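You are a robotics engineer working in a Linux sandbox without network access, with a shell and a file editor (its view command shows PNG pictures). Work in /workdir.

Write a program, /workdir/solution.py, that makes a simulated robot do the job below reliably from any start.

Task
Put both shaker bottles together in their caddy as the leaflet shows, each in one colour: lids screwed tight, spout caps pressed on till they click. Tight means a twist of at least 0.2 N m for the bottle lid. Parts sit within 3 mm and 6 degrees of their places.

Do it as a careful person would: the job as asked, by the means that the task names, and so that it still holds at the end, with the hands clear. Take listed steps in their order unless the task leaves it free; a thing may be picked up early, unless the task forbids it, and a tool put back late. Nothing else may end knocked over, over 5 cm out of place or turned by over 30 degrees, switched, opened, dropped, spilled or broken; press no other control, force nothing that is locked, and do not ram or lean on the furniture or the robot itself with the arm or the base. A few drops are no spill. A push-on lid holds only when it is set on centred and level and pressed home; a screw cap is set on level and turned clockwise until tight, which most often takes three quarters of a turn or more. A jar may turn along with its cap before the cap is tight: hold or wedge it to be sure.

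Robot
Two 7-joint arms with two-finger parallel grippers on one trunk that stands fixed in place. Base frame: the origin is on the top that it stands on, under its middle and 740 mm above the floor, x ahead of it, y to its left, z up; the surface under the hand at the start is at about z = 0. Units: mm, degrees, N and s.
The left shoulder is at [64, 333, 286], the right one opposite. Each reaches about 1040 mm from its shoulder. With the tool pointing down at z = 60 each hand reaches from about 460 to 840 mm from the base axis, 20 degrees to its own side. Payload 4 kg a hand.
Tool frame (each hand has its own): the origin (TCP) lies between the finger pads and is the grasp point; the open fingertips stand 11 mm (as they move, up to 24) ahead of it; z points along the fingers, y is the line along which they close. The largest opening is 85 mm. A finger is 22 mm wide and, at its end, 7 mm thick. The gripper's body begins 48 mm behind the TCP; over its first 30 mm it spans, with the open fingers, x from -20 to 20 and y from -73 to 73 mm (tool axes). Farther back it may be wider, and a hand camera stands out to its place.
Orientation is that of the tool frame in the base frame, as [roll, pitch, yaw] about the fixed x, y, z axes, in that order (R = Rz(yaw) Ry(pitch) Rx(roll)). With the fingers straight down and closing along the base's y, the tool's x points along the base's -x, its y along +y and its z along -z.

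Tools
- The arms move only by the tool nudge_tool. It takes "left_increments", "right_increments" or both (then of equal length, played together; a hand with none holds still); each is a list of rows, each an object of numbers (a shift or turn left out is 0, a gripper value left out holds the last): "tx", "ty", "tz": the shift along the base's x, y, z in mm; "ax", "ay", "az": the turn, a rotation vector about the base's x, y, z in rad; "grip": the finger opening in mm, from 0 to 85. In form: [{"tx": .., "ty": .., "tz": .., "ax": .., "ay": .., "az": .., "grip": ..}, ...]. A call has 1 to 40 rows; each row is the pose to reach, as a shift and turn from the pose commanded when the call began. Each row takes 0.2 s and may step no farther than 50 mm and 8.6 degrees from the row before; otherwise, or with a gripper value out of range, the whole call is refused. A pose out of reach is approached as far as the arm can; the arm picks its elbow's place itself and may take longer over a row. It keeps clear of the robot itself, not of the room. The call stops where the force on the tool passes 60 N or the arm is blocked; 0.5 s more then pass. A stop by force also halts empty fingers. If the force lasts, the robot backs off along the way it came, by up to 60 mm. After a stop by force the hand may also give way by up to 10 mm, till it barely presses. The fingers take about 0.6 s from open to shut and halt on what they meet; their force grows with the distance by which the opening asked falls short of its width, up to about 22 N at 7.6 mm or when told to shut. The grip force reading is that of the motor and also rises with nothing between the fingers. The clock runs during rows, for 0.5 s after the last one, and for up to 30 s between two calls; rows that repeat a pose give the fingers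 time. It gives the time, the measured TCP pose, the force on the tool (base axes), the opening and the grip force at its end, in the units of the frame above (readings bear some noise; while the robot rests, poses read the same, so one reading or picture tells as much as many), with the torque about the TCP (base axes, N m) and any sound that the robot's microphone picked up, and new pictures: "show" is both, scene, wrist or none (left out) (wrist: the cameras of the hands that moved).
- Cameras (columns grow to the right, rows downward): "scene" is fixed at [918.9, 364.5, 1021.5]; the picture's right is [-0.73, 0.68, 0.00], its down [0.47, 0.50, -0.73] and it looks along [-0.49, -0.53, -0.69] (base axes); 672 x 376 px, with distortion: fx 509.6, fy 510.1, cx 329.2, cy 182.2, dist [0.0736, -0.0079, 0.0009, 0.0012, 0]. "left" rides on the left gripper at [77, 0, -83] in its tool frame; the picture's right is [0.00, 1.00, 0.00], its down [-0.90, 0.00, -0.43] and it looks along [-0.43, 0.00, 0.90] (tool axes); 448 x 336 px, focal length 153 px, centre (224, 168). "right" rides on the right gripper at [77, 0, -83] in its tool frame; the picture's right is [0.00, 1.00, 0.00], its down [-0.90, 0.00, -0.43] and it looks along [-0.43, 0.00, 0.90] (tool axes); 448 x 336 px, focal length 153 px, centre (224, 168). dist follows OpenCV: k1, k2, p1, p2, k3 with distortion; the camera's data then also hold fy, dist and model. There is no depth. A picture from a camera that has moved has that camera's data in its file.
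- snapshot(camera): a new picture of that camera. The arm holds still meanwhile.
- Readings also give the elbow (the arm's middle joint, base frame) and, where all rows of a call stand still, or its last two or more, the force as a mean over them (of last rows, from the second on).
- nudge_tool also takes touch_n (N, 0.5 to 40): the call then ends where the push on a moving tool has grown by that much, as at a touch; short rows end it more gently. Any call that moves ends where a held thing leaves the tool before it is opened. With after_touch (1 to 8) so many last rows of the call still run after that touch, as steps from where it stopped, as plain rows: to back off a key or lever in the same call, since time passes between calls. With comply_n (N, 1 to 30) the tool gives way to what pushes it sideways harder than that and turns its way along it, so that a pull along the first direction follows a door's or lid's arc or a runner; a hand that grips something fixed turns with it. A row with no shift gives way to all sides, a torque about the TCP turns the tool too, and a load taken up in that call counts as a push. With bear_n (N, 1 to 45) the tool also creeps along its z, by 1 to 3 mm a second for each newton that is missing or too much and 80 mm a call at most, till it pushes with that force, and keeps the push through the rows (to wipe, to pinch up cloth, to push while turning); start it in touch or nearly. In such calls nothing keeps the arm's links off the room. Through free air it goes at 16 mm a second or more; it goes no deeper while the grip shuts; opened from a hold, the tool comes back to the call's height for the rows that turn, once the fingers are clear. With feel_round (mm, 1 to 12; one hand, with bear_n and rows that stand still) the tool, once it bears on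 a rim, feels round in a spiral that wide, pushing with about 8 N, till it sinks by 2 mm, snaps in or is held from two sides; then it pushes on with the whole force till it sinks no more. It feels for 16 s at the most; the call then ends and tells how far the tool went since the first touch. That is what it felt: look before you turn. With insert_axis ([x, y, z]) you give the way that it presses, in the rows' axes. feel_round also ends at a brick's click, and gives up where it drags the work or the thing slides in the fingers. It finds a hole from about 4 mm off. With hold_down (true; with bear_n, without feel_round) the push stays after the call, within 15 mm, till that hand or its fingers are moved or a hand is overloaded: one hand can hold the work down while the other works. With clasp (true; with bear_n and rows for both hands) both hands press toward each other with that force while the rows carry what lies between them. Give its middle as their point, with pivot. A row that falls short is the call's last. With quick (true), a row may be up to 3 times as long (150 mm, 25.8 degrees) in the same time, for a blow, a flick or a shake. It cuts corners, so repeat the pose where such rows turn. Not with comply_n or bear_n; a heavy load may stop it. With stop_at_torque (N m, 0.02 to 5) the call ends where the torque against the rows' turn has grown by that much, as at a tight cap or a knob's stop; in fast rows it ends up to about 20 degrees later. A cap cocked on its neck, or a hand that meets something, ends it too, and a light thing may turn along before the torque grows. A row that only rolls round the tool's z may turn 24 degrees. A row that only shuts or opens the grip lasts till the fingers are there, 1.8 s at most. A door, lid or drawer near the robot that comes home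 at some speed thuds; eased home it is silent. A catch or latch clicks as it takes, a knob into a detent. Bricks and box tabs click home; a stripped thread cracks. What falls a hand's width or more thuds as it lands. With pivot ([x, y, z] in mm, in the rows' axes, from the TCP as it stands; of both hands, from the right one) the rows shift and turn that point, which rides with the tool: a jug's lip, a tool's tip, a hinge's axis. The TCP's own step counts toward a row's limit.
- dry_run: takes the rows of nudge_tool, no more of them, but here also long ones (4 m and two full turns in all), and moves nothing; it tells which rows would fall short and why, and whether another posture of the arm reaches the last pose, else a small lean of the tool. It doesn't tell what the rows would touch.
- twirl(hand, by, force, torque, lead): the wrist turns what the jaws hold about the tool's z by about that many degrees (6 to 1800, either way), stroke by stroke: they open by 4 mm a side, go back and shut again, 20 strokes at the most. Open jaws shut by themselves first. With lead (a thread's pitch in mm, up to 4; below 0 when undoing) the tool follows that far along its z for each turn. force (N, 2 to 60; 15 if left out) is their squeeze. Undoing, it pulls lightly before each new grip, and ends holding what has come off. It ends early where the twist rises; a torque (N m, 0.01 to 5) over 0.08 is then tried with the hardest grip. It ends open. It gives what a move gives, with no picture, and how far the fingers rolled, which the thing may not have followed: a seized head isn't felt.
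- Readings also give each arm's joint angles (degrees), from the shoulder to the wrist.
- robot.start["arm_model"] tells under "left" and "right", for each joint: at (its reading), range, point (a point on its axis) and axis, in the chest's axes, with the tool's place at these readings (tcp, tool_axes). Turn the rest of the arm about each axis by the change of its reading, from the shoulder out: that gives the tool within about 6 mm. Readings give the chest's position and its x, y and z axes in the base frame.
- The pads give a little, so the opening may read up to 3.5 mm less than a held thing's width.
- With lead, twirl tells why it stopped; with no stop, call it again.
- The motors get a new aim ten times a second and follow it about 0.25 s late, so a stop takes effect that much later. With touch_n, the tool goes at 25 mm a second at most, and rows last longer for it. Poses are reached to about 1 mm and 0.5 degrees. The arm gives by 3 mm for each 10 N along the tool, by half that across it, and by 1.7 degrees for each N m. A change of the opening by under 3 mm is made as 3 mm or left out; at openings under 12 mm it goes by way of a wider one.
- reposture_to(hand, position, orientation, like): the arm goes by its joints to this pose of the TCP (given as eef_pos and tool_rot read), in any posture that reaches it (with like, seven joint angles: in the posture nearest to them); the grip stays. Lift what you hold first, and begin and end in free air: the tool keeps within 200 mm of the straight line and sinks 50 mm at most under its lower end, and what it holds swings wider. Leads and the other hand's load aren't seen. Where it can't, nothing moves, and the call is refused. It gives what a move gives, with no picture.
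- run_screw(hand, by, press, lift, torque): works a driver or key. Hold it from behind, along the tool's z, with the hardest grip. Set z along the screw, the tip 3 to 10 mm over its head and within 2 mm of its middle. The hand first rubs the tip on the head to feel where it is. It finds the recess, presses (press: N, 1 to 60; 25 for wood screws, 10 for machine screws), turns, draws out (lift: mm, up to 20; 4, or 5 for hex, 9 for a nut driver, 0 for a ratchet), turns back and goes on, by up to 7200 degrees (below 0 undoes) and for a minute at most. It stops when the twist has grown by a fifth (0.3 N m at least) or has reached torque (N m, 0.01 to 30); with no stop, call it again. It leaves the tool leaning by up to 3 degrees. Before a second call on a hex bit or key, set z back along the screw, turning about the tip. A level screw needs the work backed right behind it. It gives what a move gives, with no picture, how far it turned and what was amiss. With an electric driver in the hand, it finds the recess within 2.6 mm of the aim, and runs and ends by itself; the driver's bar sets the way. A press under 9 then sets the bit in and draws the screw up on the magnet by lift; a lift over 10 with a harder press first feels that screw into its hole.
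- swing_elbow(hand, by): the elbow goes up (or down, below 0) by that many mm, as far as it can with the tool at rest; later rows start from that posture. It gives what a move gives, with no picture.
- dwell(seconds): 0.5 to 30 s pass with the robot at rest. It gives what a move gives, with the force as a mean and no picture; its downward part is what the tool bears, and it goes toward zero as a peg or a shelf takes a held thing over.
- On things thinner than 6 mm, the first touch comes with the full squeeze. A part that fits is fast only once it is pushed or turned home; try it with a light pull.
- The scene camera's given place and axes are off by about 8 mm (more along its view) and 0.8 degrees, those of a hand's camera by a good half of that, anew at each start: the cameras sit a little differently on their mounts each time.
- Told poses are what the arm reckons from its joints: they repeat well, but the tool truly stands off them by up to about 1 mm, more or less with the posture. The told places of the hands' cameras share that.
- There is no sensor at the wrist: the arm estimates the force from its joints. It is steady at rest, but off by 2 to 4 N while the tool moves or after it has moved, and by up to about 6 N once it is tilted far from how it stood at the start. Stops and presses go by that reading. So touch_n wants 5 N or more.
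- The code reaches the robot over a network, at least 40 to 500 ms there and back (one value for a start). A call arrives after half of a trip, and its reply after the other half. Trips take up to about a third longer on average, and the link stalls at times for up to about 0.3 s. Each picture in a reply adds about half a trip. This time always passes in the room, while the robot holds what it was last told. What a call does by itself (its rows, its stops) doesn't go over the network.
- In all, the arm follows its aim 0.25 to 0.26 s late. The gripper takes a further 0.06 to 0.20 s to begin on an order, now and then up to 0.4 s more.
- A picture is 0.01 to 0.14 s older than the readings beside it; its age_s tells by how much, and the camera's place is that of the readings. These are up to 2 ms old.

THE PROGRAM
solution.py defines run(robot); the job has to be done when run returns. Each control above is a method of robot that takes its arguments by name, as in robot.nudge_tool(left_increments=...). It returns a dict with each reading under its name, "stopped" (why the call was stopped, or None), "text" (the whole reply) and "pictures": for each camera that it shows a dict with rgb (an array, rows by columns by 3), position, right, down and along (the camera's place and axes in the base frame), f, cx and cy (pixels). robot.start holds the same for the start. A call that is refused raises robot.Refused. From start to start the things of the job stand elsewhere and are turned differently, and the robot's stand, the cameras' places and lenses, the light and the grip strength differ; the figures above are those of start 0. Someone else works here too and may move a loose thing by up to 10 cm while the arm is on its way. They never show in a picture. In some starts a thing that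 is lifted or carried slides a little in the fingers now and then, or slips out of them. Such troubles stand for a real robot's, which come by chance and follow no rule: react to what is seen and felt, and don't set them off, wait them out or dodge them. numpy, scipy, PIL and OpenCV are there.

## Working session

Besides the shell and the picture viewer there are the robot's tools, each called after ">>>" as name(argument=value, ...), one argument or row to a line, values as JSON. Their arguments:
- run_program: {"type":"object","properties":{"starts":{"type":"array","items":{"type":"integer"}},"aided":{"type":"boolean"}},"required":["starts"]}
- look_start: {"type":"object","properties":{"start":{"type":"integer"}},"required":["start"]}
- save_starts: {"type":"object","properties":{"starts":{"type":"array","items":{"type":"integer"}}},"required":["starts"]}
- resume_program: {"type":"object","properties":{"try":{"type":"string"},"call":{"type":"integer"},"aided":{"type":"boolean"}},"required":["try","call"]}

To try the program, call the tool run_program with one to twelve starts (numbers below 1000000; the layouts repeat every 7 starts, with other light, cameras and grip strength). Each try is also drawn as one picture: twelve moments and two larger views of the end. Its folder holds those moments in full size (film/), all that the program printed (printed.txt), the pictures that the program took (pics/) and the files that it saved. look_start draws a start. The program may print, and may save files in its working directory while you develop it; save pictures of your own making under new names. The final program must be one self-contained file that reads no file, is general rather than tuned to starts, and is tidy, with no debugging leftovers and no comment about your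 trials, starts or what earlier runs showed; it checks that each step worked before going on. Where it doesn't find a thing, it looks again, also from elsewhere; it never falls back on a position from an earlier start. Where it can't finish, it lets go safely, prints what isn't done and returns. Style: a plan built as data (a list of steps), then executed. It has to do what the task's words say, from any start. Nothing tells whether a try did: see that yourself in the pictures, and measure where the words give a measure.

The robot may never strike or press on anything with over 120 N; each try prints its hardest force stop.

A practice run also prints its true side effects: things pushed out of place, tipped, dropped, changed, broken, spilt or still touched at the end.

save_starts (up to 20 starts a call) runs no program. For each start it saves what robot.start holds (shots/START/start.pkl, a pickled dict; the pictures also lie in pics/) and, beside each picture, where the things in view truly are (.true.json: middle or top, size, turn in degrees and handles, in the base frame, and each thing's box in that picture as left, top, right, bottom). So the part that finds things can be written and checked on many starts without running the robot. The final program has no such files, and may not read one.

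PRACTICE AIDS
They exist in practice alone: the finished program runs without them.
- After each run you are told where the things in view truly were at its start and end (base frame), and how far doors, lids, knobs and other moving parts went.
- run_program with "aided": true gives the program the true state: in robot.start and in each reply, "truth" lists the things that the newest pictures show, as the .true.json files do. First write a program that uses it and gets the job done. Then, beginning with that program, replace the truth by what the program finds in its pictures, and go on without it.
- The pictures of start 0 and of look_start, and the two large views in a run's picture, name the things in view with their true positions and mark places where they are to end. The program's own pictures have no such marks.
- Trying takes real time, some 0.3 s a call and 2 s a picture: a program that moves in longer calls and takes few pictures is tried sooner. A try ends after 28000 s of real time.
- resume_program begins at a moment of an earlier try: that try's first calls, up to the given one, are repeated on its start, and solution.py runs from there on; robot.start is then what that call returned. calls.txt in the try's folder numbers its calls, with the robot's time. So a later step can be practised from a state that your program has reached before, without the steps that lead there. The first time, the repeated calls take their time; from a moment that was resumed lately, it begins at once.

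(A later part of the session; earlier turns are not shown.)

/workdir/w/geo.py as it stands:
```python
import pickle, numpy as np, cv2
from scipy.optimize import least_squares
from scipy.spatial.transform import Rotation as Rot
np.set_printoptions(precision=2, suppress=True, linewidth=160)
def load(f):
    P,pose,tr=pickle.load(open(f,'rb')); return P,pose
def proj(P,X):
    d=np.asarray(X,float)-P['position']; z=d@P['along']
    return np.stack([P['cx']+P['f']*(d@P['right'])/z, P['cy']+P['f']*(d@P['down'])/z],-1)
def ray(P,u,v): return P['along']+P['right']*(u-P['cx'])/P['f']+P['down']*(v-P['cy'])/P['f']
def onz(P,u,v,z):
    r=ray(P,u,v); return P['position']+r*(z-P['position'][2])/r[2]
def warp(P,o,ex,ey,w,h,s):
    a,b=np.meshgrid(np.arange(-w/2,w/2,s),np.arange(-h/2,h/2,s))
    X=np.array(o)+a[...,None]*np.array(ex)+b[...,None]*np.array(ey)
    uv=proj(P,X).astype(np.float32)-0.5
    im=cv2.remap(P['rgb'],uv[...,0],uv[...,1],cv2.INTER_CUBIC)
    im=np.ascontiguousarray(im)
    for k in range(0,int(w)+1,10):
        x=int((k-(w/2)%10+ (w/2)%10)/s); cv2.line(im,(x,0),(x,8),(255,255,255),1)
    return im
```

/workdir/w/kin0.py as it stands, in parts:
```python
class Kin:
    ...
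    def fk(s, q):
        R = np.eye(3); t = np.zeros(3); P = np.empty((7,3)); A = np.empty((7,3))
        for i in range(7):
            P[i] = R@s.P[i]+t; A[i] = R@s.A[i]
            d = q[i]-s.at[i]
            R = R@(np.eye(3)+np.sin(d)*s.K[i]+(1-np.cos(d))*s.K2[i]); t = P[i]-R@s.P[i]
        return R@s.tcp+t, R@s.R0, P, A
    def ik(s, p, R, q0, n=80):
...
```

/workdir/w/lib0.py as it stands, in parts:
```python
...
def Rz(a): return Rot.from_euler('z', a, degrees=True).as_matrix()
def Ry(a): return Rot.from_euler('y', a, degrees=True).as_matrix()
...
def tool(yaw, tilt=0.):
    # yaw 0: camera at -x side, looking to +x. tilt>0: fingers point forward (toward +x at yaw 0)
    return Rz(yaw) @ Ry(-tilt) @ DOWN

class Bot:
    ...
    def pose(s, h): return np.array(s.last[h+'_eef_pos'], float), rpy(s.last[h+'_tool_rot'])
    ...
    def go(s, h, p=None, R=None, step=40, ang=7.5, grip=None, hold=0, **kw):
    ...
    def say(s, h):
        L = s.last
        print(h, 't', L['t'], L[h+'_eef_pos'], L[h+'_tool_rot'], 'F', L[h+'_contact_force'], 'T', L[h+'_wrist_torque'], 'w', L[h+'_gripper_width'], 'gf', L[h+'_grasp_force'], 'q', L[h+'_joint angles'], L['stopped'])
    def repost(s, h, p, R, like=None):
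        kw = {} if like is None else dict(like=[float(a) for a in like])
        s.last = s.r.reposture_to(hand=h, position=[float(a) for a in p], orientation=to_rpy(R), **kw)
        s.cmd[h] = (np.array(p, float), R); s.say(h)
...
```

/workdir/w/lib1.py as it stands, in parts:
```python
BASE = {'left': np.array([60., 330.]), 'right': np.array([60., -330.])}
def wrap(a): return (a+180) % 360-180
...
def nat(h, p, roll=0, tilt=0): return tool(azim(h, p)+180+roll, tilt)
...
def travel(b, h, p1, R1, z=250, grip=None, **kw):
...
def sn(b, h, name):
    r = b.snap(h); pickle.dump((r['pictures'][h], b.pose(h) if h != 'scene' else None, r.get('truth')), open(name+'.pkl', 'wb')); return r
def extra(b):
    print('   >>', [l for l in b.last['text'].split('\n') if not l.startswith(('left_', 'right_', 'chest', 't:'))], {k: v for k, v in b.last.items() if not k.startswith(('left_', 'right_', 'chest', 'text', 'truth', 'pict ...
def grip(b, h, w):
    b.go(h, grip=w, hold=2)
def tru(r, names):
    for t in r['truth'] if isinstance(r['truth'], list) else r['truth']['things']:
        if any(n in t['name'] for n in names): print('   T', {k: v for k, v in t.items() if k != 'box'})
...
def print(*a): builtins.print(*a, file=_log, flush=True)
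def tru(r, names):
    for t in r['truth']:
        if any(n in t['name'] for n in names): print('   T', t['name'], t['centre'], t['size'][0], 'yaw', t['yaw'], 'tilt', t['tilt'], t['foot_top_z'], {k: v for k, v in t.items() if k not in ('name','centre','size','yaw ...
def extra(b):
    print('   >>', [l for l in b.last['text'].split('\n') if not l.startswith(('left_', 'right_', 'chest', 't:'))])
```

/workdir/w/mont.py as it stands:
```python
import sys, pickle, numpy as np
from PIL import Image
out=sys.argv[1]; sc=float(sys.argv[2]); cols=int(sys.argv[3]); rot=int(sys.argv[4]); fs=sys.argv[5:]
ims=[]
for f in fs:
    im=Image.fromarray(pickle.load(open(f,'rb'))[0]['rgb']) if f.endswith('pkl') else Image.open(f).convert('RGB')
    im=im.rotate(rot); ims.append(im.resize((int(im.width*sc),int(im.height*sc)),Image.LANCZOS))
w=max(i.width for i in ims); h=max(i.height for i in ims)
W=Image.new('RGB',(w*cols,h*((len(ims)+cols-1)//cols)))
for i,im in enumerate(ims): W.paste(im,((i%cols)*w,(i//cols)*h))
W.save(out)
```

>>> resume_program(
  try="008_start21",
  call=46,
  aided=true,
)

```text
start 21: the program ran to its end; ended at 213 s after 10 calls; force stops 0; side effects: none; picture: runs/009_start21/film.png
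truly, at the start (base frame, mm): bottle caddy middle [205.0, -308.0, 17.0], turned 98.0 degrees; shaker bottle middle [180.0, -595.0, 62.0], turned 90.0 degrees; mixing ball middle [290.0, -595.0, 18.0], turned 90.0 degrees; strainer grid middle [240.0, -57.0, 17.0], turned 87.0 degrees; shaker bottle middle [180.0, -685.0, 52.0], turned 90.0 degrees; mixing ball middle [290.0, -685.0, 18.0], turned 90.0 degrees; strainer grid middle [244.0, 33.0, 17.0], turned 87.0 degrees; bottle lid middle [159.0, 37.0, 22.0], turned 87.0 degrees; spout cap middle [319.0, 30.0, 12.0], turned 87.0 degrees; bottle lid middle [155.0, -53.0, 22.0], turned 87.0 degrees; spout cap middle [315.0, -60.0, 12.0], turned 87.0 degrees; bottle tray middle [230.0, -640.0, 8.0], turned 90.0 degrees; bottle lid tray middle [232.0, -12.0, 8.0], turned 87.0 degrees; napkin middle [49.0, -957.0, 18.0], its own corners [[84.0, -911.0, 1.0], [134.0, -979.0, 15.0], [20.0, -1058.0, 1.0], [-68.0, -847.0, 1.0]], 32% lying open
truly, at the end (base frame, mm): bottle caddy middle [205.0, -308.0, 17.0], turned 98.0 degrees; shaker bottle middle [212.0, -357.0, 68.0], turned 145.0 degrees; mixing ball middle [207.0, -357.0, 29.0], turned 128.0 degrees; strainer grid middle [240.0, -57.0, 17.0], turned 87.0 degrees; shaker bottle middle [197.0, -258.0, 58.0], turned -39.0 degrees; mixing ball middle [203.0, -253.0, 29.0], turned -50.0 degrees; bottle lid middle [159.0, 37.0, 22.0], turned 87.0 degrees; spout cap middle [319.0, 30.0, 12.0], turned 87.0 degrees; bottle lid middle [197.0, -258.0, 117.0], turned -152.0 degrees; spout cap middle [315.0, -60.0, 12.0], turned 87.0 degrees; bottle tray middle [230.0, -640.0, 8.0], turned 90.0 degrees; bottle lid tray middle [232.0, -12.0, 8.0], turned 87.0 degrees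; shaker leaflet middle [-107.0, -367.0, 133.0], turned 89.0 degrees; napkin middle [49.0, -957.0, 18.0], its own corners [[84.0, -911.0, 1.0], [134.0, -979.0, 15.0], [20.0, -1058.0, 1.0], [-68.0, -847.0, 1.0]], 32% lying open
```

```bash
cd /workdir; d=$(ls -d runs/* | tail -1); echo $d; grep -v "tray\|159.0\|58.0 yaw" $d/log.txt | cut -c1-400
```

```text
runs/009_start21
left t 144.9 [198.1, -257.8, 122.9] [179.8, -0.2, -76.8] F [-1.7, 2.5, 1.5] T [-0.36, -0.27, 0.1] w 64.8 gf 0.1 q [72.1, 49.4, -9.5, 65.4, 7.7, 65.6, -4.7] None
   >> ['fingers rolled: 120.0', 'strokes: 2']
   T bottle caddy [205.0, -308.0, 17.0] 190.0 yaw 98.0 tilt 0 [0.0, 34.0] {}
   T shaker bottle [197.0, -258.0, 58.0] 51.0 yaw 69.0 tilt 0 [10.0, 106.0] {}
   T bottle lid [197.0, -258.0, 118.0] 53.0 yaw -32.0 tilt 0 [100.0, 135.0] {}
left t 161.8 [197.2, -257.9, 122.2] [179.7, -0.2, -76.5] F [-1.0, 1.3, 0.3] T [-0.32, -0.13, -0.04] w 64.8 gf 0.1 q [71.7, 49.5, -10.5, 65.4, 8.5, 65.6, -5.5] None
   >> ['fingers rolled: 120.0', 'strokes: 2']
   T bottle caddy [205.0, -308.0, 17.0] 190.0 yaw 98.0 tilt 0 [0.0, 34.0] {}
   T shaker bottle [198.0, -259.0, 58.0] 51.0 yaw -51.0 tilt 0 [10.0, 106.0] {}
   T bottle lid [198.0, -259.0, 118.0] 53.0 yaw -152.0 tilt 0 [100.0, 135.0] {}
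left t 178.5 [197.5, -257.8, 121.8] [-180.0, 0.0, -76.7] F [-2.1, 1.4, 1.7] T [-0.16, -0.18, -0.09] w 64.8 gf 0.1 q [71.5, 49.7, -11.2, 65.1, 9.4, 66.0, -5.9] None
   >> ['fingers rolled: 120.0', 'strokes: 2']
   T bottle caddy [205.0, -308.0, 17.0] 190.0 yaw 98.0 tilt 0 [0.0, 34.0] {}
   T shaker bottle [197.0, -258.0, 58.0] 51.0 yaw -164.0 tilt 0 [10.0, 106.0] {}
   T bottle lid [197.0, -258.0, 117.0] 53.0 yaw 88.0 tilt 0 [100.0, 135.0] {}
left t 195.2 [197.5, -257.2, 122.5] [179.9, -0.3, -76.3] F [0.9, 1.7, 2.1] T [-0.26, 0.11, -0.04] w 64.8 gf 0.0 q [71.1, 49.5, -11.9, 65.7, 9.8, 65.4, -6.5] None
   >> ['fingers rolled: 120.0', 'strokes: 2']
   T bottle caddy [205.0, -308.0, 17.0] 190.0 yaw 98.0 tilt 0 [0.0, 34.0] {}
   T shaker bottle [198.0, -257.0, 58.0] 51.0 yaw 78.0 tilt 0 [10.0, 106.0] {}
   T bottle lid [198.0, -257.0, 117.0] 53.0 yaw -32.0 tilt 0 [100.0, 135.0] {}
left t 212.2 [197.3, -258.1, 122.3] [-180.0, 0.0, -76.5] F [-1.9, 0.8, 0.6] T [-0.04, -0.24, -0.12] w 64.8 gf 0.1 q [70.9, 49.9, -12.4, 65.0, 10.3, 66.1, -6.7] None
   >> ['fingers rolled: 120.0', 'strokes: 2']
   T bottle caddy [205.0, -308.0, 17.0] 190.0 yaw 98.0 tilt 0 [0.0, 34.0] {}
   T shaker bottle [197.0, -258.0, 58.0] 51.0 yaw -39.0 tilt 0 [10.0, 106.0] {}
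   T bottle lid [197.0, -258.0, 117.0] 53.0 yaw -152.0 tilt 0 [100.0, 135.0] {}
```

```bash
cd /workdir; cat > w/e5.py <<'E'
def run(robot):
    b = Bot(robot); L_ = 'left'
    p0, R0 = b.cmd[L_]
    for i, f in enumerate([10, 10, 10, 15, 15, 20, 20, 30, 30, 30]):
        R = b.cmd[L_][1]
        rows = [dict(az=float(-np.radians(6*k))) for k in range(1, 16)]
        b.last = robot.nudge_tool(left_increments=[{}]*3+rows+[rows[-1]]*3, bear_n=f); b.say(L_); extra(b)
        b.cmd[L_] = b.pose(L_)
        r = sn(b, L_, 'tw%d' % i); tru(r, ['bottle lid', 'shaker bottle', 'caddy'])
        grip(b, L_, 66); b.go(L_, R=Rz(90) @ b.cmd[L_][1], ang=20); b.go(L_, np.r_[p0[:2], 122], R0); grip(b, L_, 0)
E
cat w/lib0.py w/kin0.py w/lib1.py w/e5.py > solution.py
```

```text
(no output)
```

>>> resume_program(
  try="008_start21",
  call=46,
  aided=true,
)

```text
start 21: the program ran to its end; ended at 253 s after 60 calls; force stops 0; side effects: shaker lid is still touched; picture: runs/010_start21/film.png
truly, at the start (base frame, mm): bottle caddy middle [205.0, -308.0, 17.0], turned 98.0 degrees; shaker bottle middle [180.0, -595.0, 62.0], turned 90.0 degrees; mixing ball middle [290.0, -595.0, 18.0], turned 90.0 degrees; strainer grid middle [240.0, -57.0, 17.0], turned 87.0 degrees; shaker bottle middle [180.0, -685.0, 52.0], turned 90.0 degrees; mixing ball middle [290.0, -685.0, 18.0], turned 90.0 degrees; strainer grid middle [244.0, 33.0, 17.0], turned 87.0 degrees; bottle lid middle [159.0, 37.0, 22.0], turned 87.0 degrees; spout cap middle [319.0, 30.0, 12.0], turned 87.0 degrees; bottle lid middle [155.0, -53.0, 22.0], turned 87.0 degrees; spout cap middle [315.0, -60.0, 12.0], turned 87.0 degrees; bottle tray middle [230.0, -640.0, 8.0], turned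 90.0 degrees; bottle lid tray middle [232.0, -12.0, 8.0], turned 87.0 degrees; napkin middle [49.0, -957.0, 18.0], its own corners [[84.0, -911.0, 1.0], [134.0, -979.0, 15.0], [20.0, -1058.0, 1.0], [-68.0, -847.0, 1.0]], 32% lying open
truly, at the end (base frame, mm): bottle caddy middle [205.0, -308.0, 17.0], turned 98.0 degrees; shaker bottle middle [212.0, -358.0, 68.0], turned 145.0 degrees; strainer grid middle [240.0, -57.0, 17.0], turned 87.0 degrees; shaker bottle middle [198.0, -260.0, 58.0], turned 174.0 degrees; mixing ball middle [198.0, -264.0, 29.0], turned 163.0 degrees; bottle lid middle [159.0, 37.0, 22.0], turned 87.0 degrees; spout cap middle [319.0, 30.0, 12.0], turned 87.0 degrees; bottle lid middle [198.0, -260.0, 112.0], turned -95.0 degrees; spout cap middle [315.0, -60.0, 12.0], turned 87.0 degrees; bottle tray middle [230.0, -640.0, 8.0], turned 90.0 degrees; bottle lid tray middle [232.0, -12.0, 8.0], turned 87.0 degrees; shaker leaflet middle [-107.0, -367.0, 133.0], turned 89.0 degrees; napkin middle [49.0, -957.0, 18.0], its own corners [[84.0, -911.0, 1.0], [134.0, -979.0, 15.0], [20.0, -1058.0, 1.0], [-68.0, -847.0, 1.0]], 32% lying open
```

```bash
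cd /workdir; d=$(ls -d runs/* | tail -1); echo $d; grep -v "tray\|159.0\|58.0 yaw\|gf 0\.\|caddy .205.0, -308.0, 17.0. 190.0 yaw 98" $d/log.txt | sed 's/ q \[.*\]//' | cut -c1-200
```

```text
runs/010_start21
left t 132.6 [199.2, -258.7, 122.9] [-179.8, 0.1, -141.2] F [-0.8, 4.0, 8.6] T [-0.31, -0.11, 0.03] w 51.1 gf 21.6 None
   >> ["left hand out of reach, approached as far as the arm can: row 14 (row 14: the arm would meet the robot's body; short by 0.0 mm and 1.0 degrees)", "left joints allow a turn about the tool's z o
   T shaker bottle [198.0, -259.0, 58.0] 51.0 yaw -172.0 tilt 0 [10.0, 106.0] {}
   T bottle lid [198.0, -259.0, 117.0] 53.0 yaw 24.0 tilt 0 [99.0, 134.0] {}
  !! left stopped None err 5.4
left t 142.1 [198.0, -258.5, 122.4] [-179.8, -0.2, -76.6] F [-1.7, 2.9, 1.8] T [-0.28, -0.18, -0.02] w 52.1 gf 22.3 None
left t 145.6 [198.1, -259.1, 121.5] [-179.4, -0.4, -141.4] F [0.9, 3.9, 9.8] T [-0.18, 0.07, 0.05] w 52.1 gf 21.2 None
   >> ["left hand out of reach, approached as far as the arm can: row 14 (row 14: the arm would meet the robot's body; short by 0.0 mm and 1.0 degrees)", "left joints allow a turn about the tool's z o
   T shaker bottle [198.0, -260.0, 58.0] 51.0 yaw -174.0 tilt 1 [10.0, 107.0] {}
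   T bottle lid [197.0, -260.0, 116.0] 53.0 yaw -39.0 tilt 1 [98.0, 134.0] {}
  !! left stopped None err 5.4
left t 153.4 [198.3, -258.2, 122.3] [-179.7, 0.0, -76.7] F [-0.7, 1.4, 0.0] T [-0.19, 0.03, -0.13] w 52.5 gf 21.1 None
left t 157.2 [199.4, -258.8, 121.3] [-179.4, -0.3, -144.0] F [-0.2, 4.4, 10.0] T [-0.23, -0.04, -0.11] w 52.5 gf 21.8 None
   >> ["left hand out of reach, approached as far as the arm can: row 15 (row 15: the arm would meet the robot's body; short by 0.0 mm and 5.0 degrees)", "left joints allow a turn about the tool's z o
   T shaker bottle [198.0, -259.0, 58.0] 51.0 yaw -175.0 tilt 0 [10.0, 106.0] {}
   T bottle lid [198.0, -259.0, 115.0] 53.0 yaw -106.0 tilt 0 [98.0, 133.0] {}
  !! left stopped None err 6.6
left t 165.1 [198.4, -258.0, 122.6] [-179.7, -0.2, -76.9] F [-1.0, 1.2, 1.5] T [-0.15, -0.07, -0.13] w 52.8 gf 21.6 None
left t 170.1 [199.3, -259.6, 119.3] [-179.7, -0.1, -166.9] F [-0.9, 3.4, 15.1] T [-0.2, -0.19, -0.04] w 52.8 gf 21.7 None
   >> ["left joints allow a turn about the tool's z of: [110.0, -140.0]"]
   T shaker bottle [198.0, -260.0, 58.0] 51.0 yaw -177.0 tilt 0 [10.0, 106.0] {}
   T bottle lid [198.0, -260.0, 114.0] 53.0 yaw 165.0 tilt 0 [97.0, 132.0] {}
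  !! left stopped None err 10.0
left t 177.8 [199.0, -257.8, 122.9] [-179.7, 0.1, -76.6] F [-1.1, 1.3, 1.0] T [-0.04, -0.13, -0.02] w 52.8 gf 22.0 None
left t 182.8 [199.5, -259.2, 118.0] [-179.4, 0.0, -166.8] F [-0.2, 3.5, 14.1] T [-0.11, 0.16, -0.06] w 52.8 gf 21.4 None
   >> ["left joints allow a turn about the tool's z of: [110.0, -150.0]"]
   T shaker bottle [199.0, -259.0, 58.0] 51.0 yaw -178.0 tilt 0 [10.0, 106.0] {}
   T bottle lid [199.0, -259.0, 113.0] 53.0 yaw 76.0 tilt 0 [96.0, 131.0] {}
  !! left stopped None err 9.0
left t 190.1 [199.0, -257.9, 121.2] [179.9, -0.3, -76.9] F [-0.1, 0.3, -0.5] T [-0.09, 0.07, -0.19] w 52.8 gf 21.9 None
left t 195.1 [198.7, -259.4, 98.8] [-179.9, -0.3, -166.8] F [-2.3, 5.5, 19.6] T [0.12, 0.17, -0.02] w 50.8 gf 18.6 None
   >> ["left joints allow a turn about the tool's z of: [110.0, -130.0]"]
   T shaker bottle [199.0, -259.0, 58.0] 51.0 yaw 161.0 tilt 0 [10.0, 106.0] {}
   T bottle lid [199.0, -259.0, 113.0] 53.0 yaw -2.0 tilt 0 [95.0, 130.0] {}
  !! left stopped None err 10.7
left t 202.7 [198.5, -258.1, 122.2] [-179.8, 0.1, -76.9] F [-0.8, 0.4, 1.4] T [-0.07, -0.08, -0.06] w 51.1 gf 22.1 None
left t 207.7 [199.4, -259.5, 117.3] [-179.4, -0.2, -167.0] F [-3.2, 6.6, 20.1] T [-0.15, -0.16, 0.01] w 51.1 gf 21.4 None
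   >> ["left joints allow a turn about the tool's z of: [110.0, -120.0]"]
   T shaker bottle [199.0, -259.0, 58.0] 51.0 yaw 160.0 tilt 0 [10.0, 106.0] {}
   T bottle lid [199.0, -260.0, 112.0] 53.0 yaw -92.0 tilt 0 [94.0, 129.0] {}
  !! left stopped None err 11.0
left t 215.0 [198.2, -257.1, 121.4] [-179.6, -0.2, -76.9] F [-0.6, 2.1, 1.6] T [-0.3, -0.01, -0.02] w 51.1 gf 21.5 None
left t 220.0 [199.1, -259.4, 82.5] [-179.1, -0.2, -166.7] F [-4.3, 6.6, 30.3] T [-0.01, -0.26, 0.12] w 51.4 gf 20.9 None
   >> ["left joints allow a turn about the tool's z of: [110.0, -130.0]"]
   T shaker bottle [199.0, -259.0, 58.0] 51.0 yaw 88.0 tilt 0 [10.0, 106.0] {}
   T bottle lid [199.0, -259.0, 111.0] 53.0 yaw 180.0 tilt 0 [94.0, 129.0] {}
  !! left stopped None err 17.4
left t 227.8 [198.2, -255.2, 104.9] [179.6, 0.1, -77.3] F [-1.1, 2.2, 0.5] T [-0.27, -0.15, -0.06] w 51.1 gf 21.8 None
left t 232.8 [199.8, -259.3, 83.1] [-179.4, -0.6, -166.9] F [0.1, 6.6, 29.3] T [-0.37, 0.33, -0.02] w 51.1 gf 20.9 None
   >> ["left joints allow a turn about the tool's z of: [110.0, -130.0]"]
   T shaker bottle [198.0, -260.0, 58.0] 51.0 yaw 89.0 tilt 1 [9.0, 106.0] {}
   T bottle lid [197.0, -260.0, 111.0] 53.0 yaw 179.0 tilt 1 [93.0, 130.0] {}
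  !! left stopped None err 20.5
left t 240.2 [196.3, -254.1, 102.5] [179.0, 0.6, -77.1] F [-1.1, 3.0, 2.9] T [-0.57, -0.12, -0.17] w 51.4 gf 22.0 None
left t 245.2 [200.6, -259.0, 83.6] [-179.6, -0.1, -166.7] F [2.3, 2.0, 30.1] T [-0.31, 0.26, 0.15] w 51.1 gf 21.7 None
   >> ["left joints allow a turn about the tool's z of: [110.0, 0.0]"]
   T shaker bottle [197.0, -260.0, 58.0] 51.0 yaw 88.0 tilt 1 [10.0, 107.0] {}
   T bottle lid [196.0, -260.0, 112.0] 53.0 yaw 179.0 tilt 1 [94.0, 130.0] {}
  !! left stopped None err 5.0
  !! left stopped None err 18.8
left t 252.8 [196.8, -253.6, 103.8] [179.8, 0.9, -76.6] F [0.4, 0.8, 0.8] T [0.02, 0.09, 0.0] w 51.4 gf 21.3 None
```

```bash
cd /workdir; cat > w/e6.py <<'E'
def run(robot):
    b = Bot(robot); L_ = 'left'; R_ = 'right'
    KL = Kin(robot.start, L_); KR = Kin(robot.start, R_)
    grip(b, L_, 85); b.go(L_, [198, -258, 250])
    travel(b, L_, [330, -150, 200], tool(180))
    p, R = [330, -400, 330], tool(90, 65)
    travel(b, R_, [330, -500, 330], tool(90, 0)); 
    q, e = KR.ik(np.array(p, float), R, np.radians([-50, 20, 0, 120, 90, 60, 0])); print(np.degrees(q), e)
    b.repost(R_, p, R, np.degrees(q)); sn(b, R_, 'h0'); pickle.dump(b.pose(L_), open('h0L.pk', 'wb'))
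    b.go(L_, R=tool(90), ang=20); sn(b, R_, 'h1'); pickle.dump(b.pose(L_), open('h1L.pk', 'wb'))
    grip(b, L_, 55); sn(b, R_, 'h2')
    grip(b, L_, 28); sn(b, R_, 'h3')
    grip(b, L_, 85)
    b.repost(R_, [330, -500, 330], tool(160, 0), [-30, 10, 0, 100, 0, 70, 0])
    p = np.array([198, -258.3, 64]); R = tool(-90, 60)
    pre = p - 60*R[:, 2] + [0, 0, 120]
    for q0 in ([65, 30, 0, 120, 150, 40, 0], [65, 30, 0, 120, -150, 40, 0]):
        q, e = KL.ik(pre, R, np.radians(q0)); print(np.degrees(q), e)
        if e < 1: break
    travel(b, L_, [250, -100, 250], nat(L_, [250, -100]))
    b.repost(L_, pre, R, np.degrees(q))
    b.go(L_, p - 60*R[:, 2], step=20); b.go(L_, p, step=10, hold=1); sn(b, L_, 'k0'); grip(b, L_, 0); r = sn(b, 'scene', 'k1'); tru(r, ['lid', 'shaker'])
    w = [198, -258.3]
    travel(b, R_, w+[170], tool(190, 20), grip=70)
    b.go(R_, w+[124], step=10); sn(b, R_, 'k2'); r = sn(b, 'scene', 'k3'); tru(r, ['lid', 'shaker'])
E
cat w/lib0.py w/kin0.py w/lib1.py w/e6.py > solution.py; sed -i 's/KL = Kin(robot.start, L_); KR = Kin(robot.start, R_)/S = pickle.loads(bytes.fromhex(MODEL)); KL = Kin(S, L_); KR = Kin(S, R_)/' w/e6.py; python3 - <<'E'
import pickle
d=pickle.load(open('shots/0/start.pkl','rb'))
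open('w/model.py','w').write("MODEL='%s'\n"%pickle.dumps({k:d[k] for k in ['arm_model','chest axes','chest position']}).hex())
E
cat w/lib0.py w/kin0.py w/lib1.py w/model.py w/e6.py > solution.py
```

```text
(no output)
```

>>> resume_program(
  try="008_start21",
  call=46,
  aided=true,
)

```text
start 21: the program ran to its end; ended at 180 s after 25 calls; force stops 0; side effects: shaker bottle is still touched; picture: runs/011_start21/film.png
truly, at the start (base frame, mm): bottle caddy middle [205.0, -308.0, 17.0], turned 98.0 degrees; shaker bottle middle [180.0, -595.0, 62.0], turned 90.0 degrees; mixing ball middle [290.0, -595.0, 18.0], turned 90.0 degrees; strainer grid middle [240.0, -57.0, 17.0], turned 87.0 degrees; shaker bottle middle [180.0, -685.0, 52.0], turned 90.0 degrees; mixing ball middle [290.0, -685.0, 18.0], turned 90.0 degrees; strainer grid middle [244.0, 33.0, 17.0], turned 87.0 degrees; bottle lid middle [159.0, 37.0, 22.0], turned 87.0 degrees; spout cap middle [319.0, 30.0, 12.0], turned 87.0 degrees; bottle lid middle [155.0, -53.0, 22.0], turned 87.0 degrees; spout cap middle [315.0, -60.0, 12.0], turned 87.0 degrees; bottle tray middle [230.0, -640.0, 8.0], turned 90.0 degrees; bottle lid tray middle [232.0, -12.0, 8.0], turned 87.0 degrees; napkin middle [49.0, -957.0, 18.0], its own corners [[84.0, -911.0, 1.0], [134.0, -979.0, 15.0], [20.0, -1058.0, 1.0], [-68.0, -847.0, 1.0]], 32% lying open
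truly, at the end (base frame, mm): bottle caddy middle [205.0, -308.0, 17.0], turned 98.0 degrees; shaker bottle middle [212.0, -357.0, 68.0], turned 145.0 degrees; strainer grid middle [240.0, -57.0, 17.0], turned 87.0 degrees; shaker bottle middle [198.0, -259.0, 58.0], turned -171.0 degrees; mixing ball middle [204.0, -255.0, 29.0], turned 164.0 degrees; strainer grid middle [198.0, -258.0, 105.0], turned 71.0 degrees; spout cap middle [319.0, 30.0, 12.0], turned 87.0 degrees; bottle lid middle [198.0, -259.0, 118.0], turned 89.0 degrees; spout cap middle [315.0, -60.0, 12.0], turned 87.0 degrees; bottle lid tray middle [232.0, -12.0, 8.0], turned 87.0 degrees; shaker leaflet middle [-107.0, -367.0, 133.0], turned 89.0 degrees; bottle tray middle [230.0, -640.0, 8.0], turned 90.0 degrees
```

```bash
cd /workdir; d=$(ls -d runs/* | tail -1); echo $d; grep -v "tray\|159.0\|58.0 yaw\|leaflet" $d/log.txt | cut -c1-200; cd $d; python3 ../../w/mont.py ../../w/a.png 1.3 3 0 h0.pkl h1.pkl k0.pkl k2.pkl k1.pkl k3.pkl
```

```text
runs/011_start21
left t 130.8 [198.3, -257.9, 124.0] [-179.9, -0.1, -76.8] F [-0.9, 3.4, 3.3] T [-0.52, -0.1, -0.02] w 85.0 gf 0.0 q [72.9, 49.3, -8.1, 65.1, 6.8, 65.9, -4.2] None
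left t 132.3 [198.1, -258.0, 250.4] [-180.0, -0.1, -76.8] F [-1.3, 2.6, 0.4] T [-0.37, -0.15, -0.06] w 85.0 gf 0.1 q [73.1, 44.1, -8.8, 51.7, 6.2, 84.5, -3.2] None
left t 136.4 [329.5, -149.4, 200.6] [179.7, 0.2, 0.2] F [0.6, 0.7, 0.7] T [-0.15, 0.14, -0.05] w 85.0 gf 0.1 q [64.5, 37.2, 7.5, 73.5, -5.2, 69.4, -56.9] None
right t 140.2 [330.2, -499.8, 330.2] [179.9, -0.1, -89.8] F [-0.2, -0.1, -0.8] T [0.05, -0.1, -0.04] w 39.9 gf 0.1 q [-39.1, 1.8, -7.1, 100.4, 0.3, 77.8, -57.8] None
[-52.5   27.96   0.01 100.82 -35.27 107.21 -29.77] 2.918156408460605e-13
right t 142.9 [330.5, -399.7, 330.2] [-179.8, 65.1, -89.9] F [-3.0, -4.8, -1.9] T [0.4, -0.15, -0.42] w 39.9 gf 0.0 q [-51.9, 27.9, 1.1, 101.0, -35.5, 107.5, -29.3] None
left t 145.4 [330.6, -149.7, 200.2] [180.0, 0.1, -89.8] F [0.6, 1.2, 2.4] T [-0.24, 0.14, -0.07] w 85.0 gf 0.1 q [32.6, 51.7, -62.5, 71.4, 44.7, 81.7, -1.0] None
left t 147.5 [329.6, -150.2, 199.8] [-179.9, 0.0, -89.9] F [0.4, 1.9, 3.2] T [-0.25, 0.07, 0.03] w 55.3 gf 0.0 q [32.7, 51.6, -62.4, 71.6, 44.6, 81.5, -1.0] None
left t 149.7 [329.6, -150.2, 199.8] [-179.9, 0.0, -89.9] F [0.3, 1.9, 3.0] T [-0.26, 0.05, 0.03] w 28.3 gf 0.0 q [32.7, 51.6, -62.4, 71.6, 44.6, 81.5, -1.0] None
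left t 152.0 [329.6, -150.2, 199.8] [-179.9, 0.0, -89.9] F [0.5, 1.7, 2.9] T [-0.22, 0.07, 0.03] w 85.0 gf 0.1 q [32.7, 51.6, -62.4, 71.6, 44.6, 81.5, -1.0] None
right t 155.0 [330.3, -499.6, 329.7] [179.9, -0.2, -19.9] F [0.5, 1.2, -1.9] T [-0.18, -0.16, 0.04] w 39.9 gf 0.1 q [-41.2, 1.8, -9.2, 100.6, 0.3, 77.5, 12.0] None
[ 22.94  40.97 -56.48 130.96 175.    32.06  41.44] 0.6157838085643275
left t 157.4 [249.4, -99.8, 249.5] [179.9, 0.2, -66.1] F [-0.5, 2.5, 1.9] T [-0.37, -0.02, -0.13] w 85.0 gf 0.1 q [31.0, 38.0, -62.1, 84.2, 33.7, 78.1, -28.8] None
left t 165.3 [198.2, -206.0, 214.5] [179.5, 60.1, 89.7] F [1.1, -1.8, 1.7] T [0.37, 0.27, -0.08] w 85.0 gf 0.0 q [21.4, 43.0, -59.9, 131.0, 170.3, 32.9, 47.5] None
left t 167.3 [198.2, -206.2, 93.8] [179.7, 60.1, 89.8] F [0.1, 0.6, 3.0] T [0.19, 0.29, -0.05] w 85.0 gf 0.1 q [20.9, 76.0, -63.8, 132.6, 169.6, 53.6, 75.0] None
left t 169.6 [198.0, -258.5, 64.1] [179.6, 60.1, 89.7] F [0.1, 0.5, 2.0] T [0.16, 0.3, 0.09] w 85.0 gf 0.0 q [26.4, 79.7, -61.7, 123.2, 170.6, 50.7, 75.4] None
left t 171.8 [197.9, -258.4, 63.8] [179.7, 60.1, 89.8] F [-0.3, 0.6, 1.9] T [0.1, 0.26, 0.12] w 50.0 gf 21.4 q [26.4, 79.8, -61.8, 123.2, 170.6, 50.7, 75.4] None
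   T shaker bottle [197.0, -259.0, 58.0] 51.0 yaw -171.0 tilt 0 [10.0, 106.0] {}
   T bottle lid [197.0, -259.0, 118.0] 53.0 yaw 88.0 tilt 0 [100.0, 135.0] {}
right t 177.5 [197.7, -258.1, 169.9] [179.9, 20.1, 9.7] F [-0.3, -0.3, 1.1] T [0.01, -0.26, -0.08] w 70.0 gf 0.1 q [-9.7, 10.4, -33.8, 131.6, 0.9, 59.3, -15.5] None
  !! right stopped None err 5.1
right t 179.3 [198.5, -258.4, 129.1] [-178.1, 19.3, 10.9] F [0.0, -6.0, 21.5] T [1.32, -0.4, -0.04] w 72.1 gf 3.9 q [-10.9, 17.3, -35.2, 135.9, 4.7, 48.4, -17.8] None
   T shaker bottle [198.0, -259.0, 58.0] 51.0 yaw -171.0 tilt 0 [10.0, 106.0] {}
   T bottle lid [198.0, -259.0, 118.0] 53.0 yaw 89.0 tilt 0 [100.0, 135.0] {}
```

View /workdir/w/a.png

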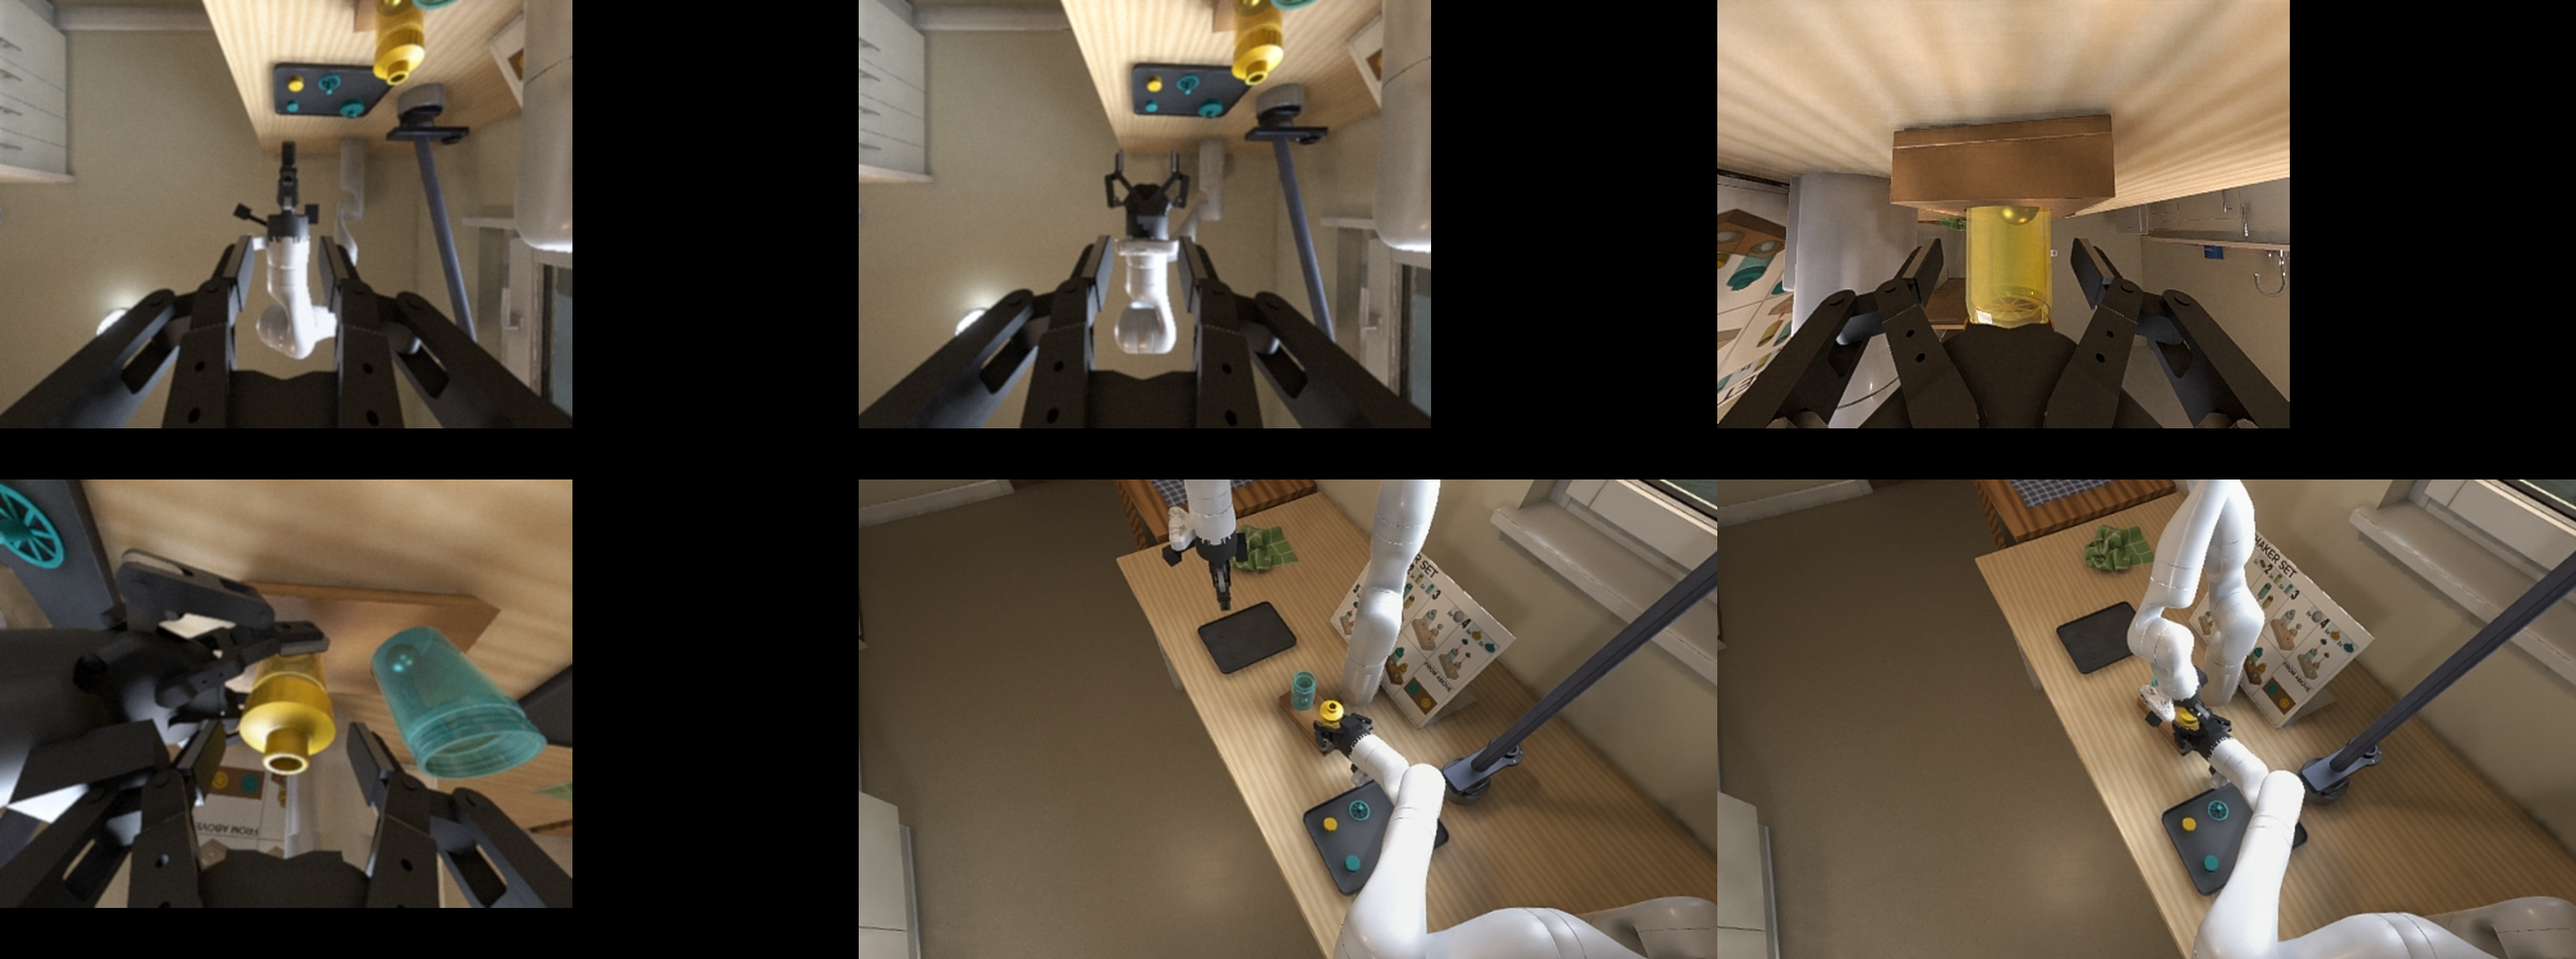

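```bash
cd /workdir; cat > w/t.py <<'E'
from geo import *
from PIL import Image
ims=[]
for f in ['h0','h1','h2','h3']:
    Q,pose=load(f'../runs/011_start21/{f}.pkl')
    s=0.4
    im=warp(Q,[330,-150,200+140],[1,0,0],[0,0,-1],240 if f=='h0' else 200,360,s)
    im=(255*(im/255.)**0.6).astype(np.uint8)
    w=240 if f=='h0' else 200
    for k in range(-180,181,20):
        cv2.line(im,(0,int((k+180)/s)),(799,int((k+180)/s)),(255,255,255) if k!=140 else (0,0,255),1)
        cv2.line(im,(int((k+w/2)/s),0),(int((k+w/2)/s),999),(255,255,255) if k else (0,0,255),1)
    ims.append(im); print(Q['position'])
Image.fromarray(np.hstack(ims)).save('a.png')
E
cd w; python3 t.py
```

```text
[ 329.9 -507.   295. ]
[ 329.9 -507.   295. ]
[ 329.9 -506.9  295.1]
[ 329.9 -506.9  295.1]
```

View /workdir/w/a.png

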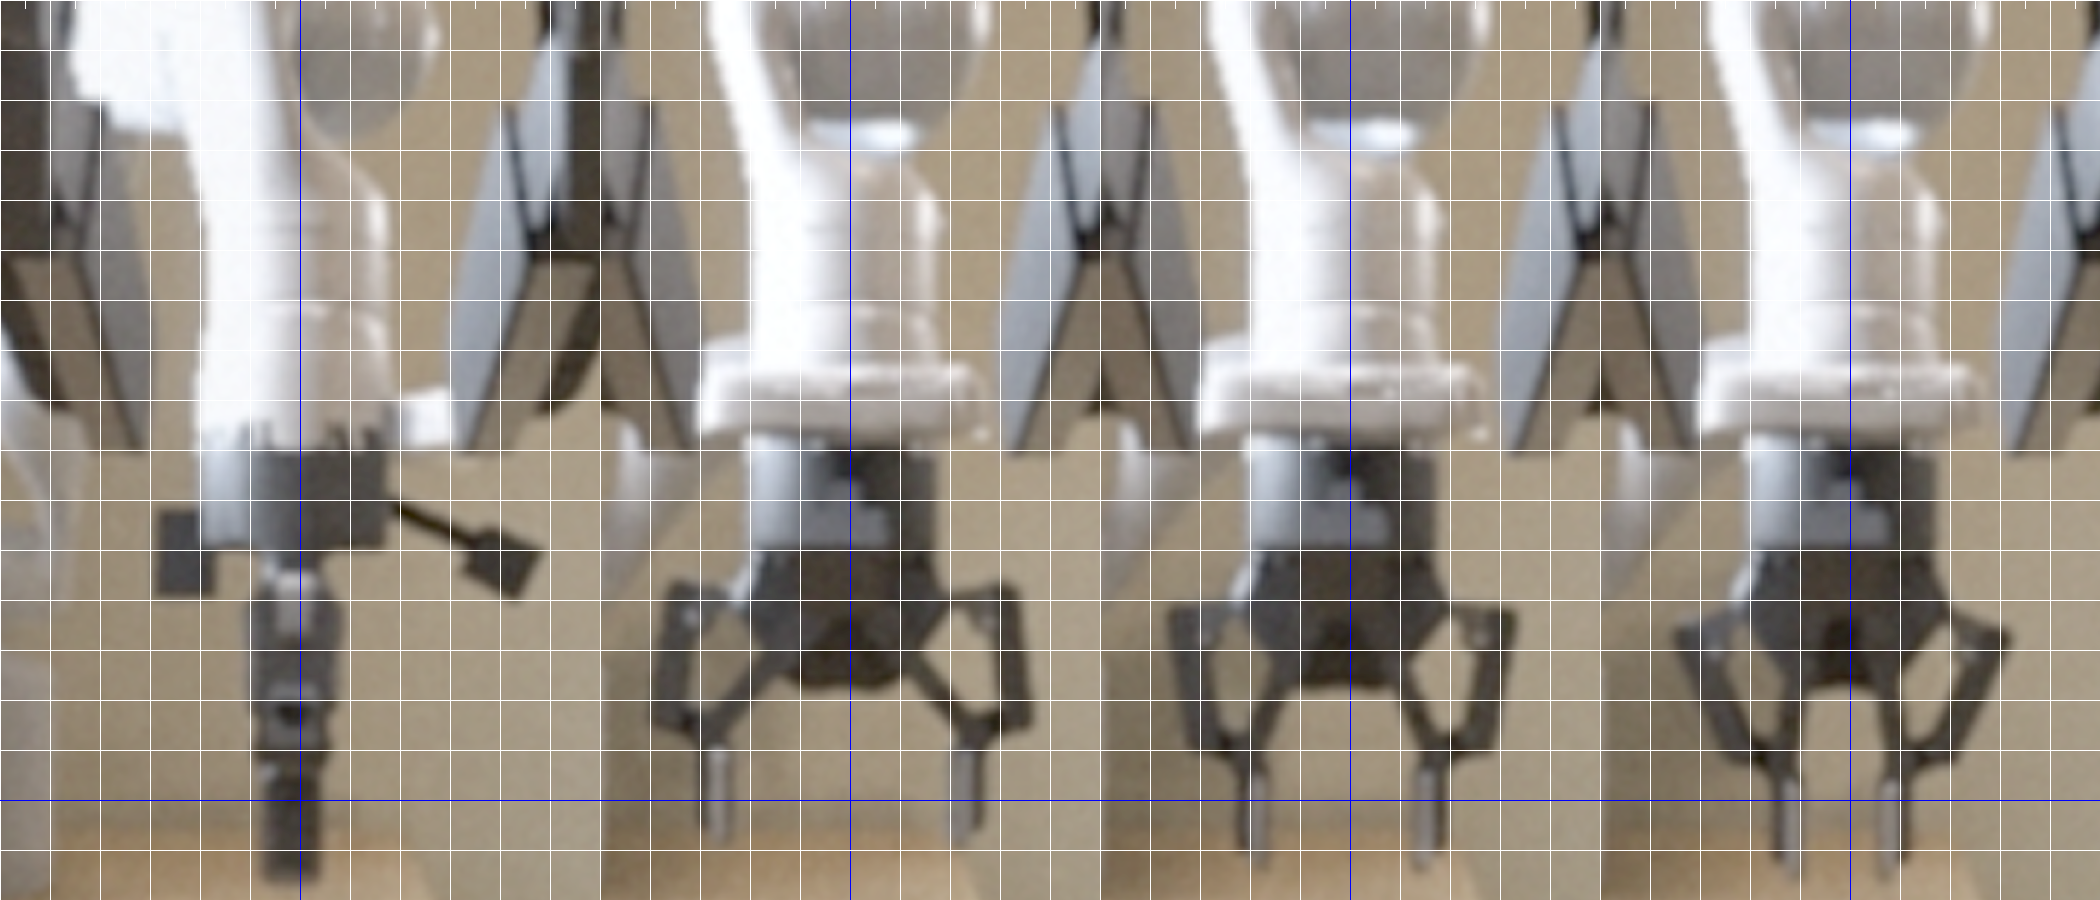

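```bash
cd /workdir; cat > w/ik1.py <<'E'
def srs(h, p, R, swivel, flip=False):
    sg = 1 if h == 'right' else -1
    S = np.r_[BASE[h], 285.7]; L1, L2 = 420.8, 314.3
    W = np.array(p)-309.5*R[:, 2]; d = W-S; D = np.linalg.norm(d); u = d/D
    q4 = np.arccos(np.clip((D*D-L1*L1-L2*L2)/(2*L1*L2), -1, 1))
    up = np.array([0, 0, 1.])-u[2]*u; up /= np.linalg.norm(up)
    v = np.cos(np.radians(swivel))*up+np.sin(np.radians(swivel))*np.cross(up, u)
    a = (D*D+L1*L1-L2*L2)/(2*D); E = S+a*u+np.sqrt(max(L1*L1-a*a, 0))*v
    z3 = (E-S)/L1; y3 = np.cross(v, u); R3 = np.c_[np.cross(y3, z3), y3, z3]
    a1, q2, a3 = Rot.from_matrix(R3).as_euler('ZYZ', degrees=True)
    a5, q6, a7 = Rot.from_matrix((R3@Ry(np.degrees(q4))).T@R@np.diag([-1, -1, 1.])).as_euler('ZYZ', degrees=True)
    if flip: a5, q6, a7 = wrap(a5+180), -q6, wrap(a7+180)
    return np.array([sg*a1, q2, -sg*a3, np.degrees(q4), -sg*a5, q6, -sg*a7]), E, W
E
cat w/lib0.py w/kin0.py w/lib1.py w/model.py w/ik1.py > w/t.py; cat >> w/t.py <<'E'
S = pickle.loads(bytes.fromhex(MODEL)); K=Kin(S,'right')
for sw in (0,-30,-45,-60):
    q,E,W=srs('right',[198,-258,64],tool(175,60),sw); builtins.print(q,E,W,K.fk(np.radians(q))[0])
E
cd w; python3 t.py; cd ..; cat > w/e7.py <<'E'
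def run(robot):
    b = Bot(robot); L_ = 'left'; R_ = 'right'
    grip(b, L_, 70); b.go(L_, [198, -258, 250])
    travel(b, L_, [250, -50, 250], nat(L_, [250, -50])); grip(b, R_, 85)
    p = np.array([198, -258.3, 62]); R = tool(175, 60)
    pre = p - 70*R[:, 2] + [0, 0, 100]
    b.repost(R_, pre, R, srs(R_, pre, R, -45)[0])
    b.go(R_, p - 70*R[:, 2], step=20); b.go(R_, p, step=10, hold=1); grip(b, R_, 0)
    w = [198, -258.3]; R = tool(205)
    b.repost(L_, w+[220], R, srs(L_, w+[220], R, 0)[0])
    b.go(L_, w+[122], step=10, touch_n=10); r = sn(b, 'scene', 'k3'); tru(r, ['lid', 'shaker']); extra(b)
    for i in range(3):
        b.last = robot.twirl(hand=L_, by=[420, 300, 100][i], lead=4, torque=0.4, force=25); b.say(L_); b.say(R_); extra(b)
        r = sn(b, L_, 'tw%d' % i); tru(r, ['bottle lid', 'shaker bottle', 'caddy'])
E
cat w/lib0.py w/kin0.py w/lib1.py w/model.py w/ik1.py w/e7.py > solution.py
```

```text
[  6.85  55.06   0.   113.38 -10.82  71.33  -2.49] [ 402.5  -288.87  526.68] [ 465.01 -281.36  218.75] [ 197.57 -256.88   64.16]
[-16.6   61.29 -34.23 113.38   9.82  71.08 -32.09] [ 413.69 -435.41  487.86] [ 465.01 -281.36  218.75] [ 193.92 -258.07   70.63]
[-25.25  68.22 -48.71 113.38  19.4   74.64 -46.28] [ 413.43 -496.7   441.8 ] [ 465.01 -281.36  218.75] [ 192.89 -259.44   73.32]
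[-31.53  76.8  -61.38 113.38  27.64  80.25 -59.43] [ 409.22 -544.21  381.78] [ 465.01 -281.36  218.75] [ 192.37 -261.48   75.38]
```

>>> resume_program(
  try="008_start21",
  call=46,
  aided=true,
)

```text
start 21: the program ran to its end; ended at 202 s after 17 calls; force stops 0; side effects: shaker bottle is still touched; picture: runs/012_start21/film.png
truly, at the start (base frame, mm): bottle caddy middle [205.0, -308.0, 17.0], turned 98.0 degrees; shaker bottle middle [180.0, -595.0, 62.0], turned 90.0 degrees; mixing ball middle [290.0, -595.0, 18.0], turned 90.0 degrees; strainer grid middle [240.0, -57.0, 17.0], turned 87.0 degrees; shaker bottle middle [180.0, -685.0, 52.0], turned 90.0 degrees; mixing ball middle [290.0, -685.0, 18.0], turned 90.0 degrees; strainer grid middle [244.0, 33.0, 17.0], turned 87.0 degrees; bottle lid middle [159.0, 37.0, 22.0], turned 87.0 degrees; spout cap middle [319.0, 30.0, 12.0], turned 87.0 degrees; bottle lid middle [155.0, -53.0, 22.0], turned 87.0 degrees; spout cap middle [315.0, -60.0, 12.0], turned 87.0 degrees; bottle tray middle [230.0, -640.0, 8.0], turned 90.0 degrees; bottle lid tray middle [232.0, -12.0, 8.0], turned 87.0 degrees; napkin middle [49.0, -957.0, 18.0], its own corners [[84.0, -911.0, 1.0], [134.0, -979.0, 15.0], [20.0, -1058.0, 1.0], [-68.0, -847.0, 1.0]], 32% lying open
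truly, at the end (base frame, mm): bottle caddy middle [204.0, -308.0, 17.0], turned 98.0 degrees; shaker bottle middle [210.0, -357.0, 68.0], turned 149.0 degrees; mixing ball middle [205.0, -366.0, 29.0], turned 106.0 degrees; strainer grid middle [240.0, -57.0, 17.0], turned 87.0 degrees; shaker bottle middle [199.0, -258.0, 59.0], turned -170.0 degrees; mixing ball middle [206.0, -260.0, 30.0], turned 176.0 degrees; strainer grid middle [200.0, -258.0, 105.0], turned 70.0 degrees; bottle lid middle [159.0, 37.0, 22.0], turned 87.0 degrees; spout cap middle [319.0, 30.0, 12.0], turned 87.0 degrees; bottle lid middle [201.0, -258.0, 117.0], turned -3.0 degrees; spout cap middle [315.0, -60.0, 12.0], turned 87.0 degrees; bottle lid tray middle [232.0, -12.0, 8.0], turned 87.0 degrees; shaker leaflet middle [-107.0, -367.0, 133.0], turned 89.0 degrees; bottle tray middle [230.0, -640.0, 8.0], turned 90.0 degrees
```

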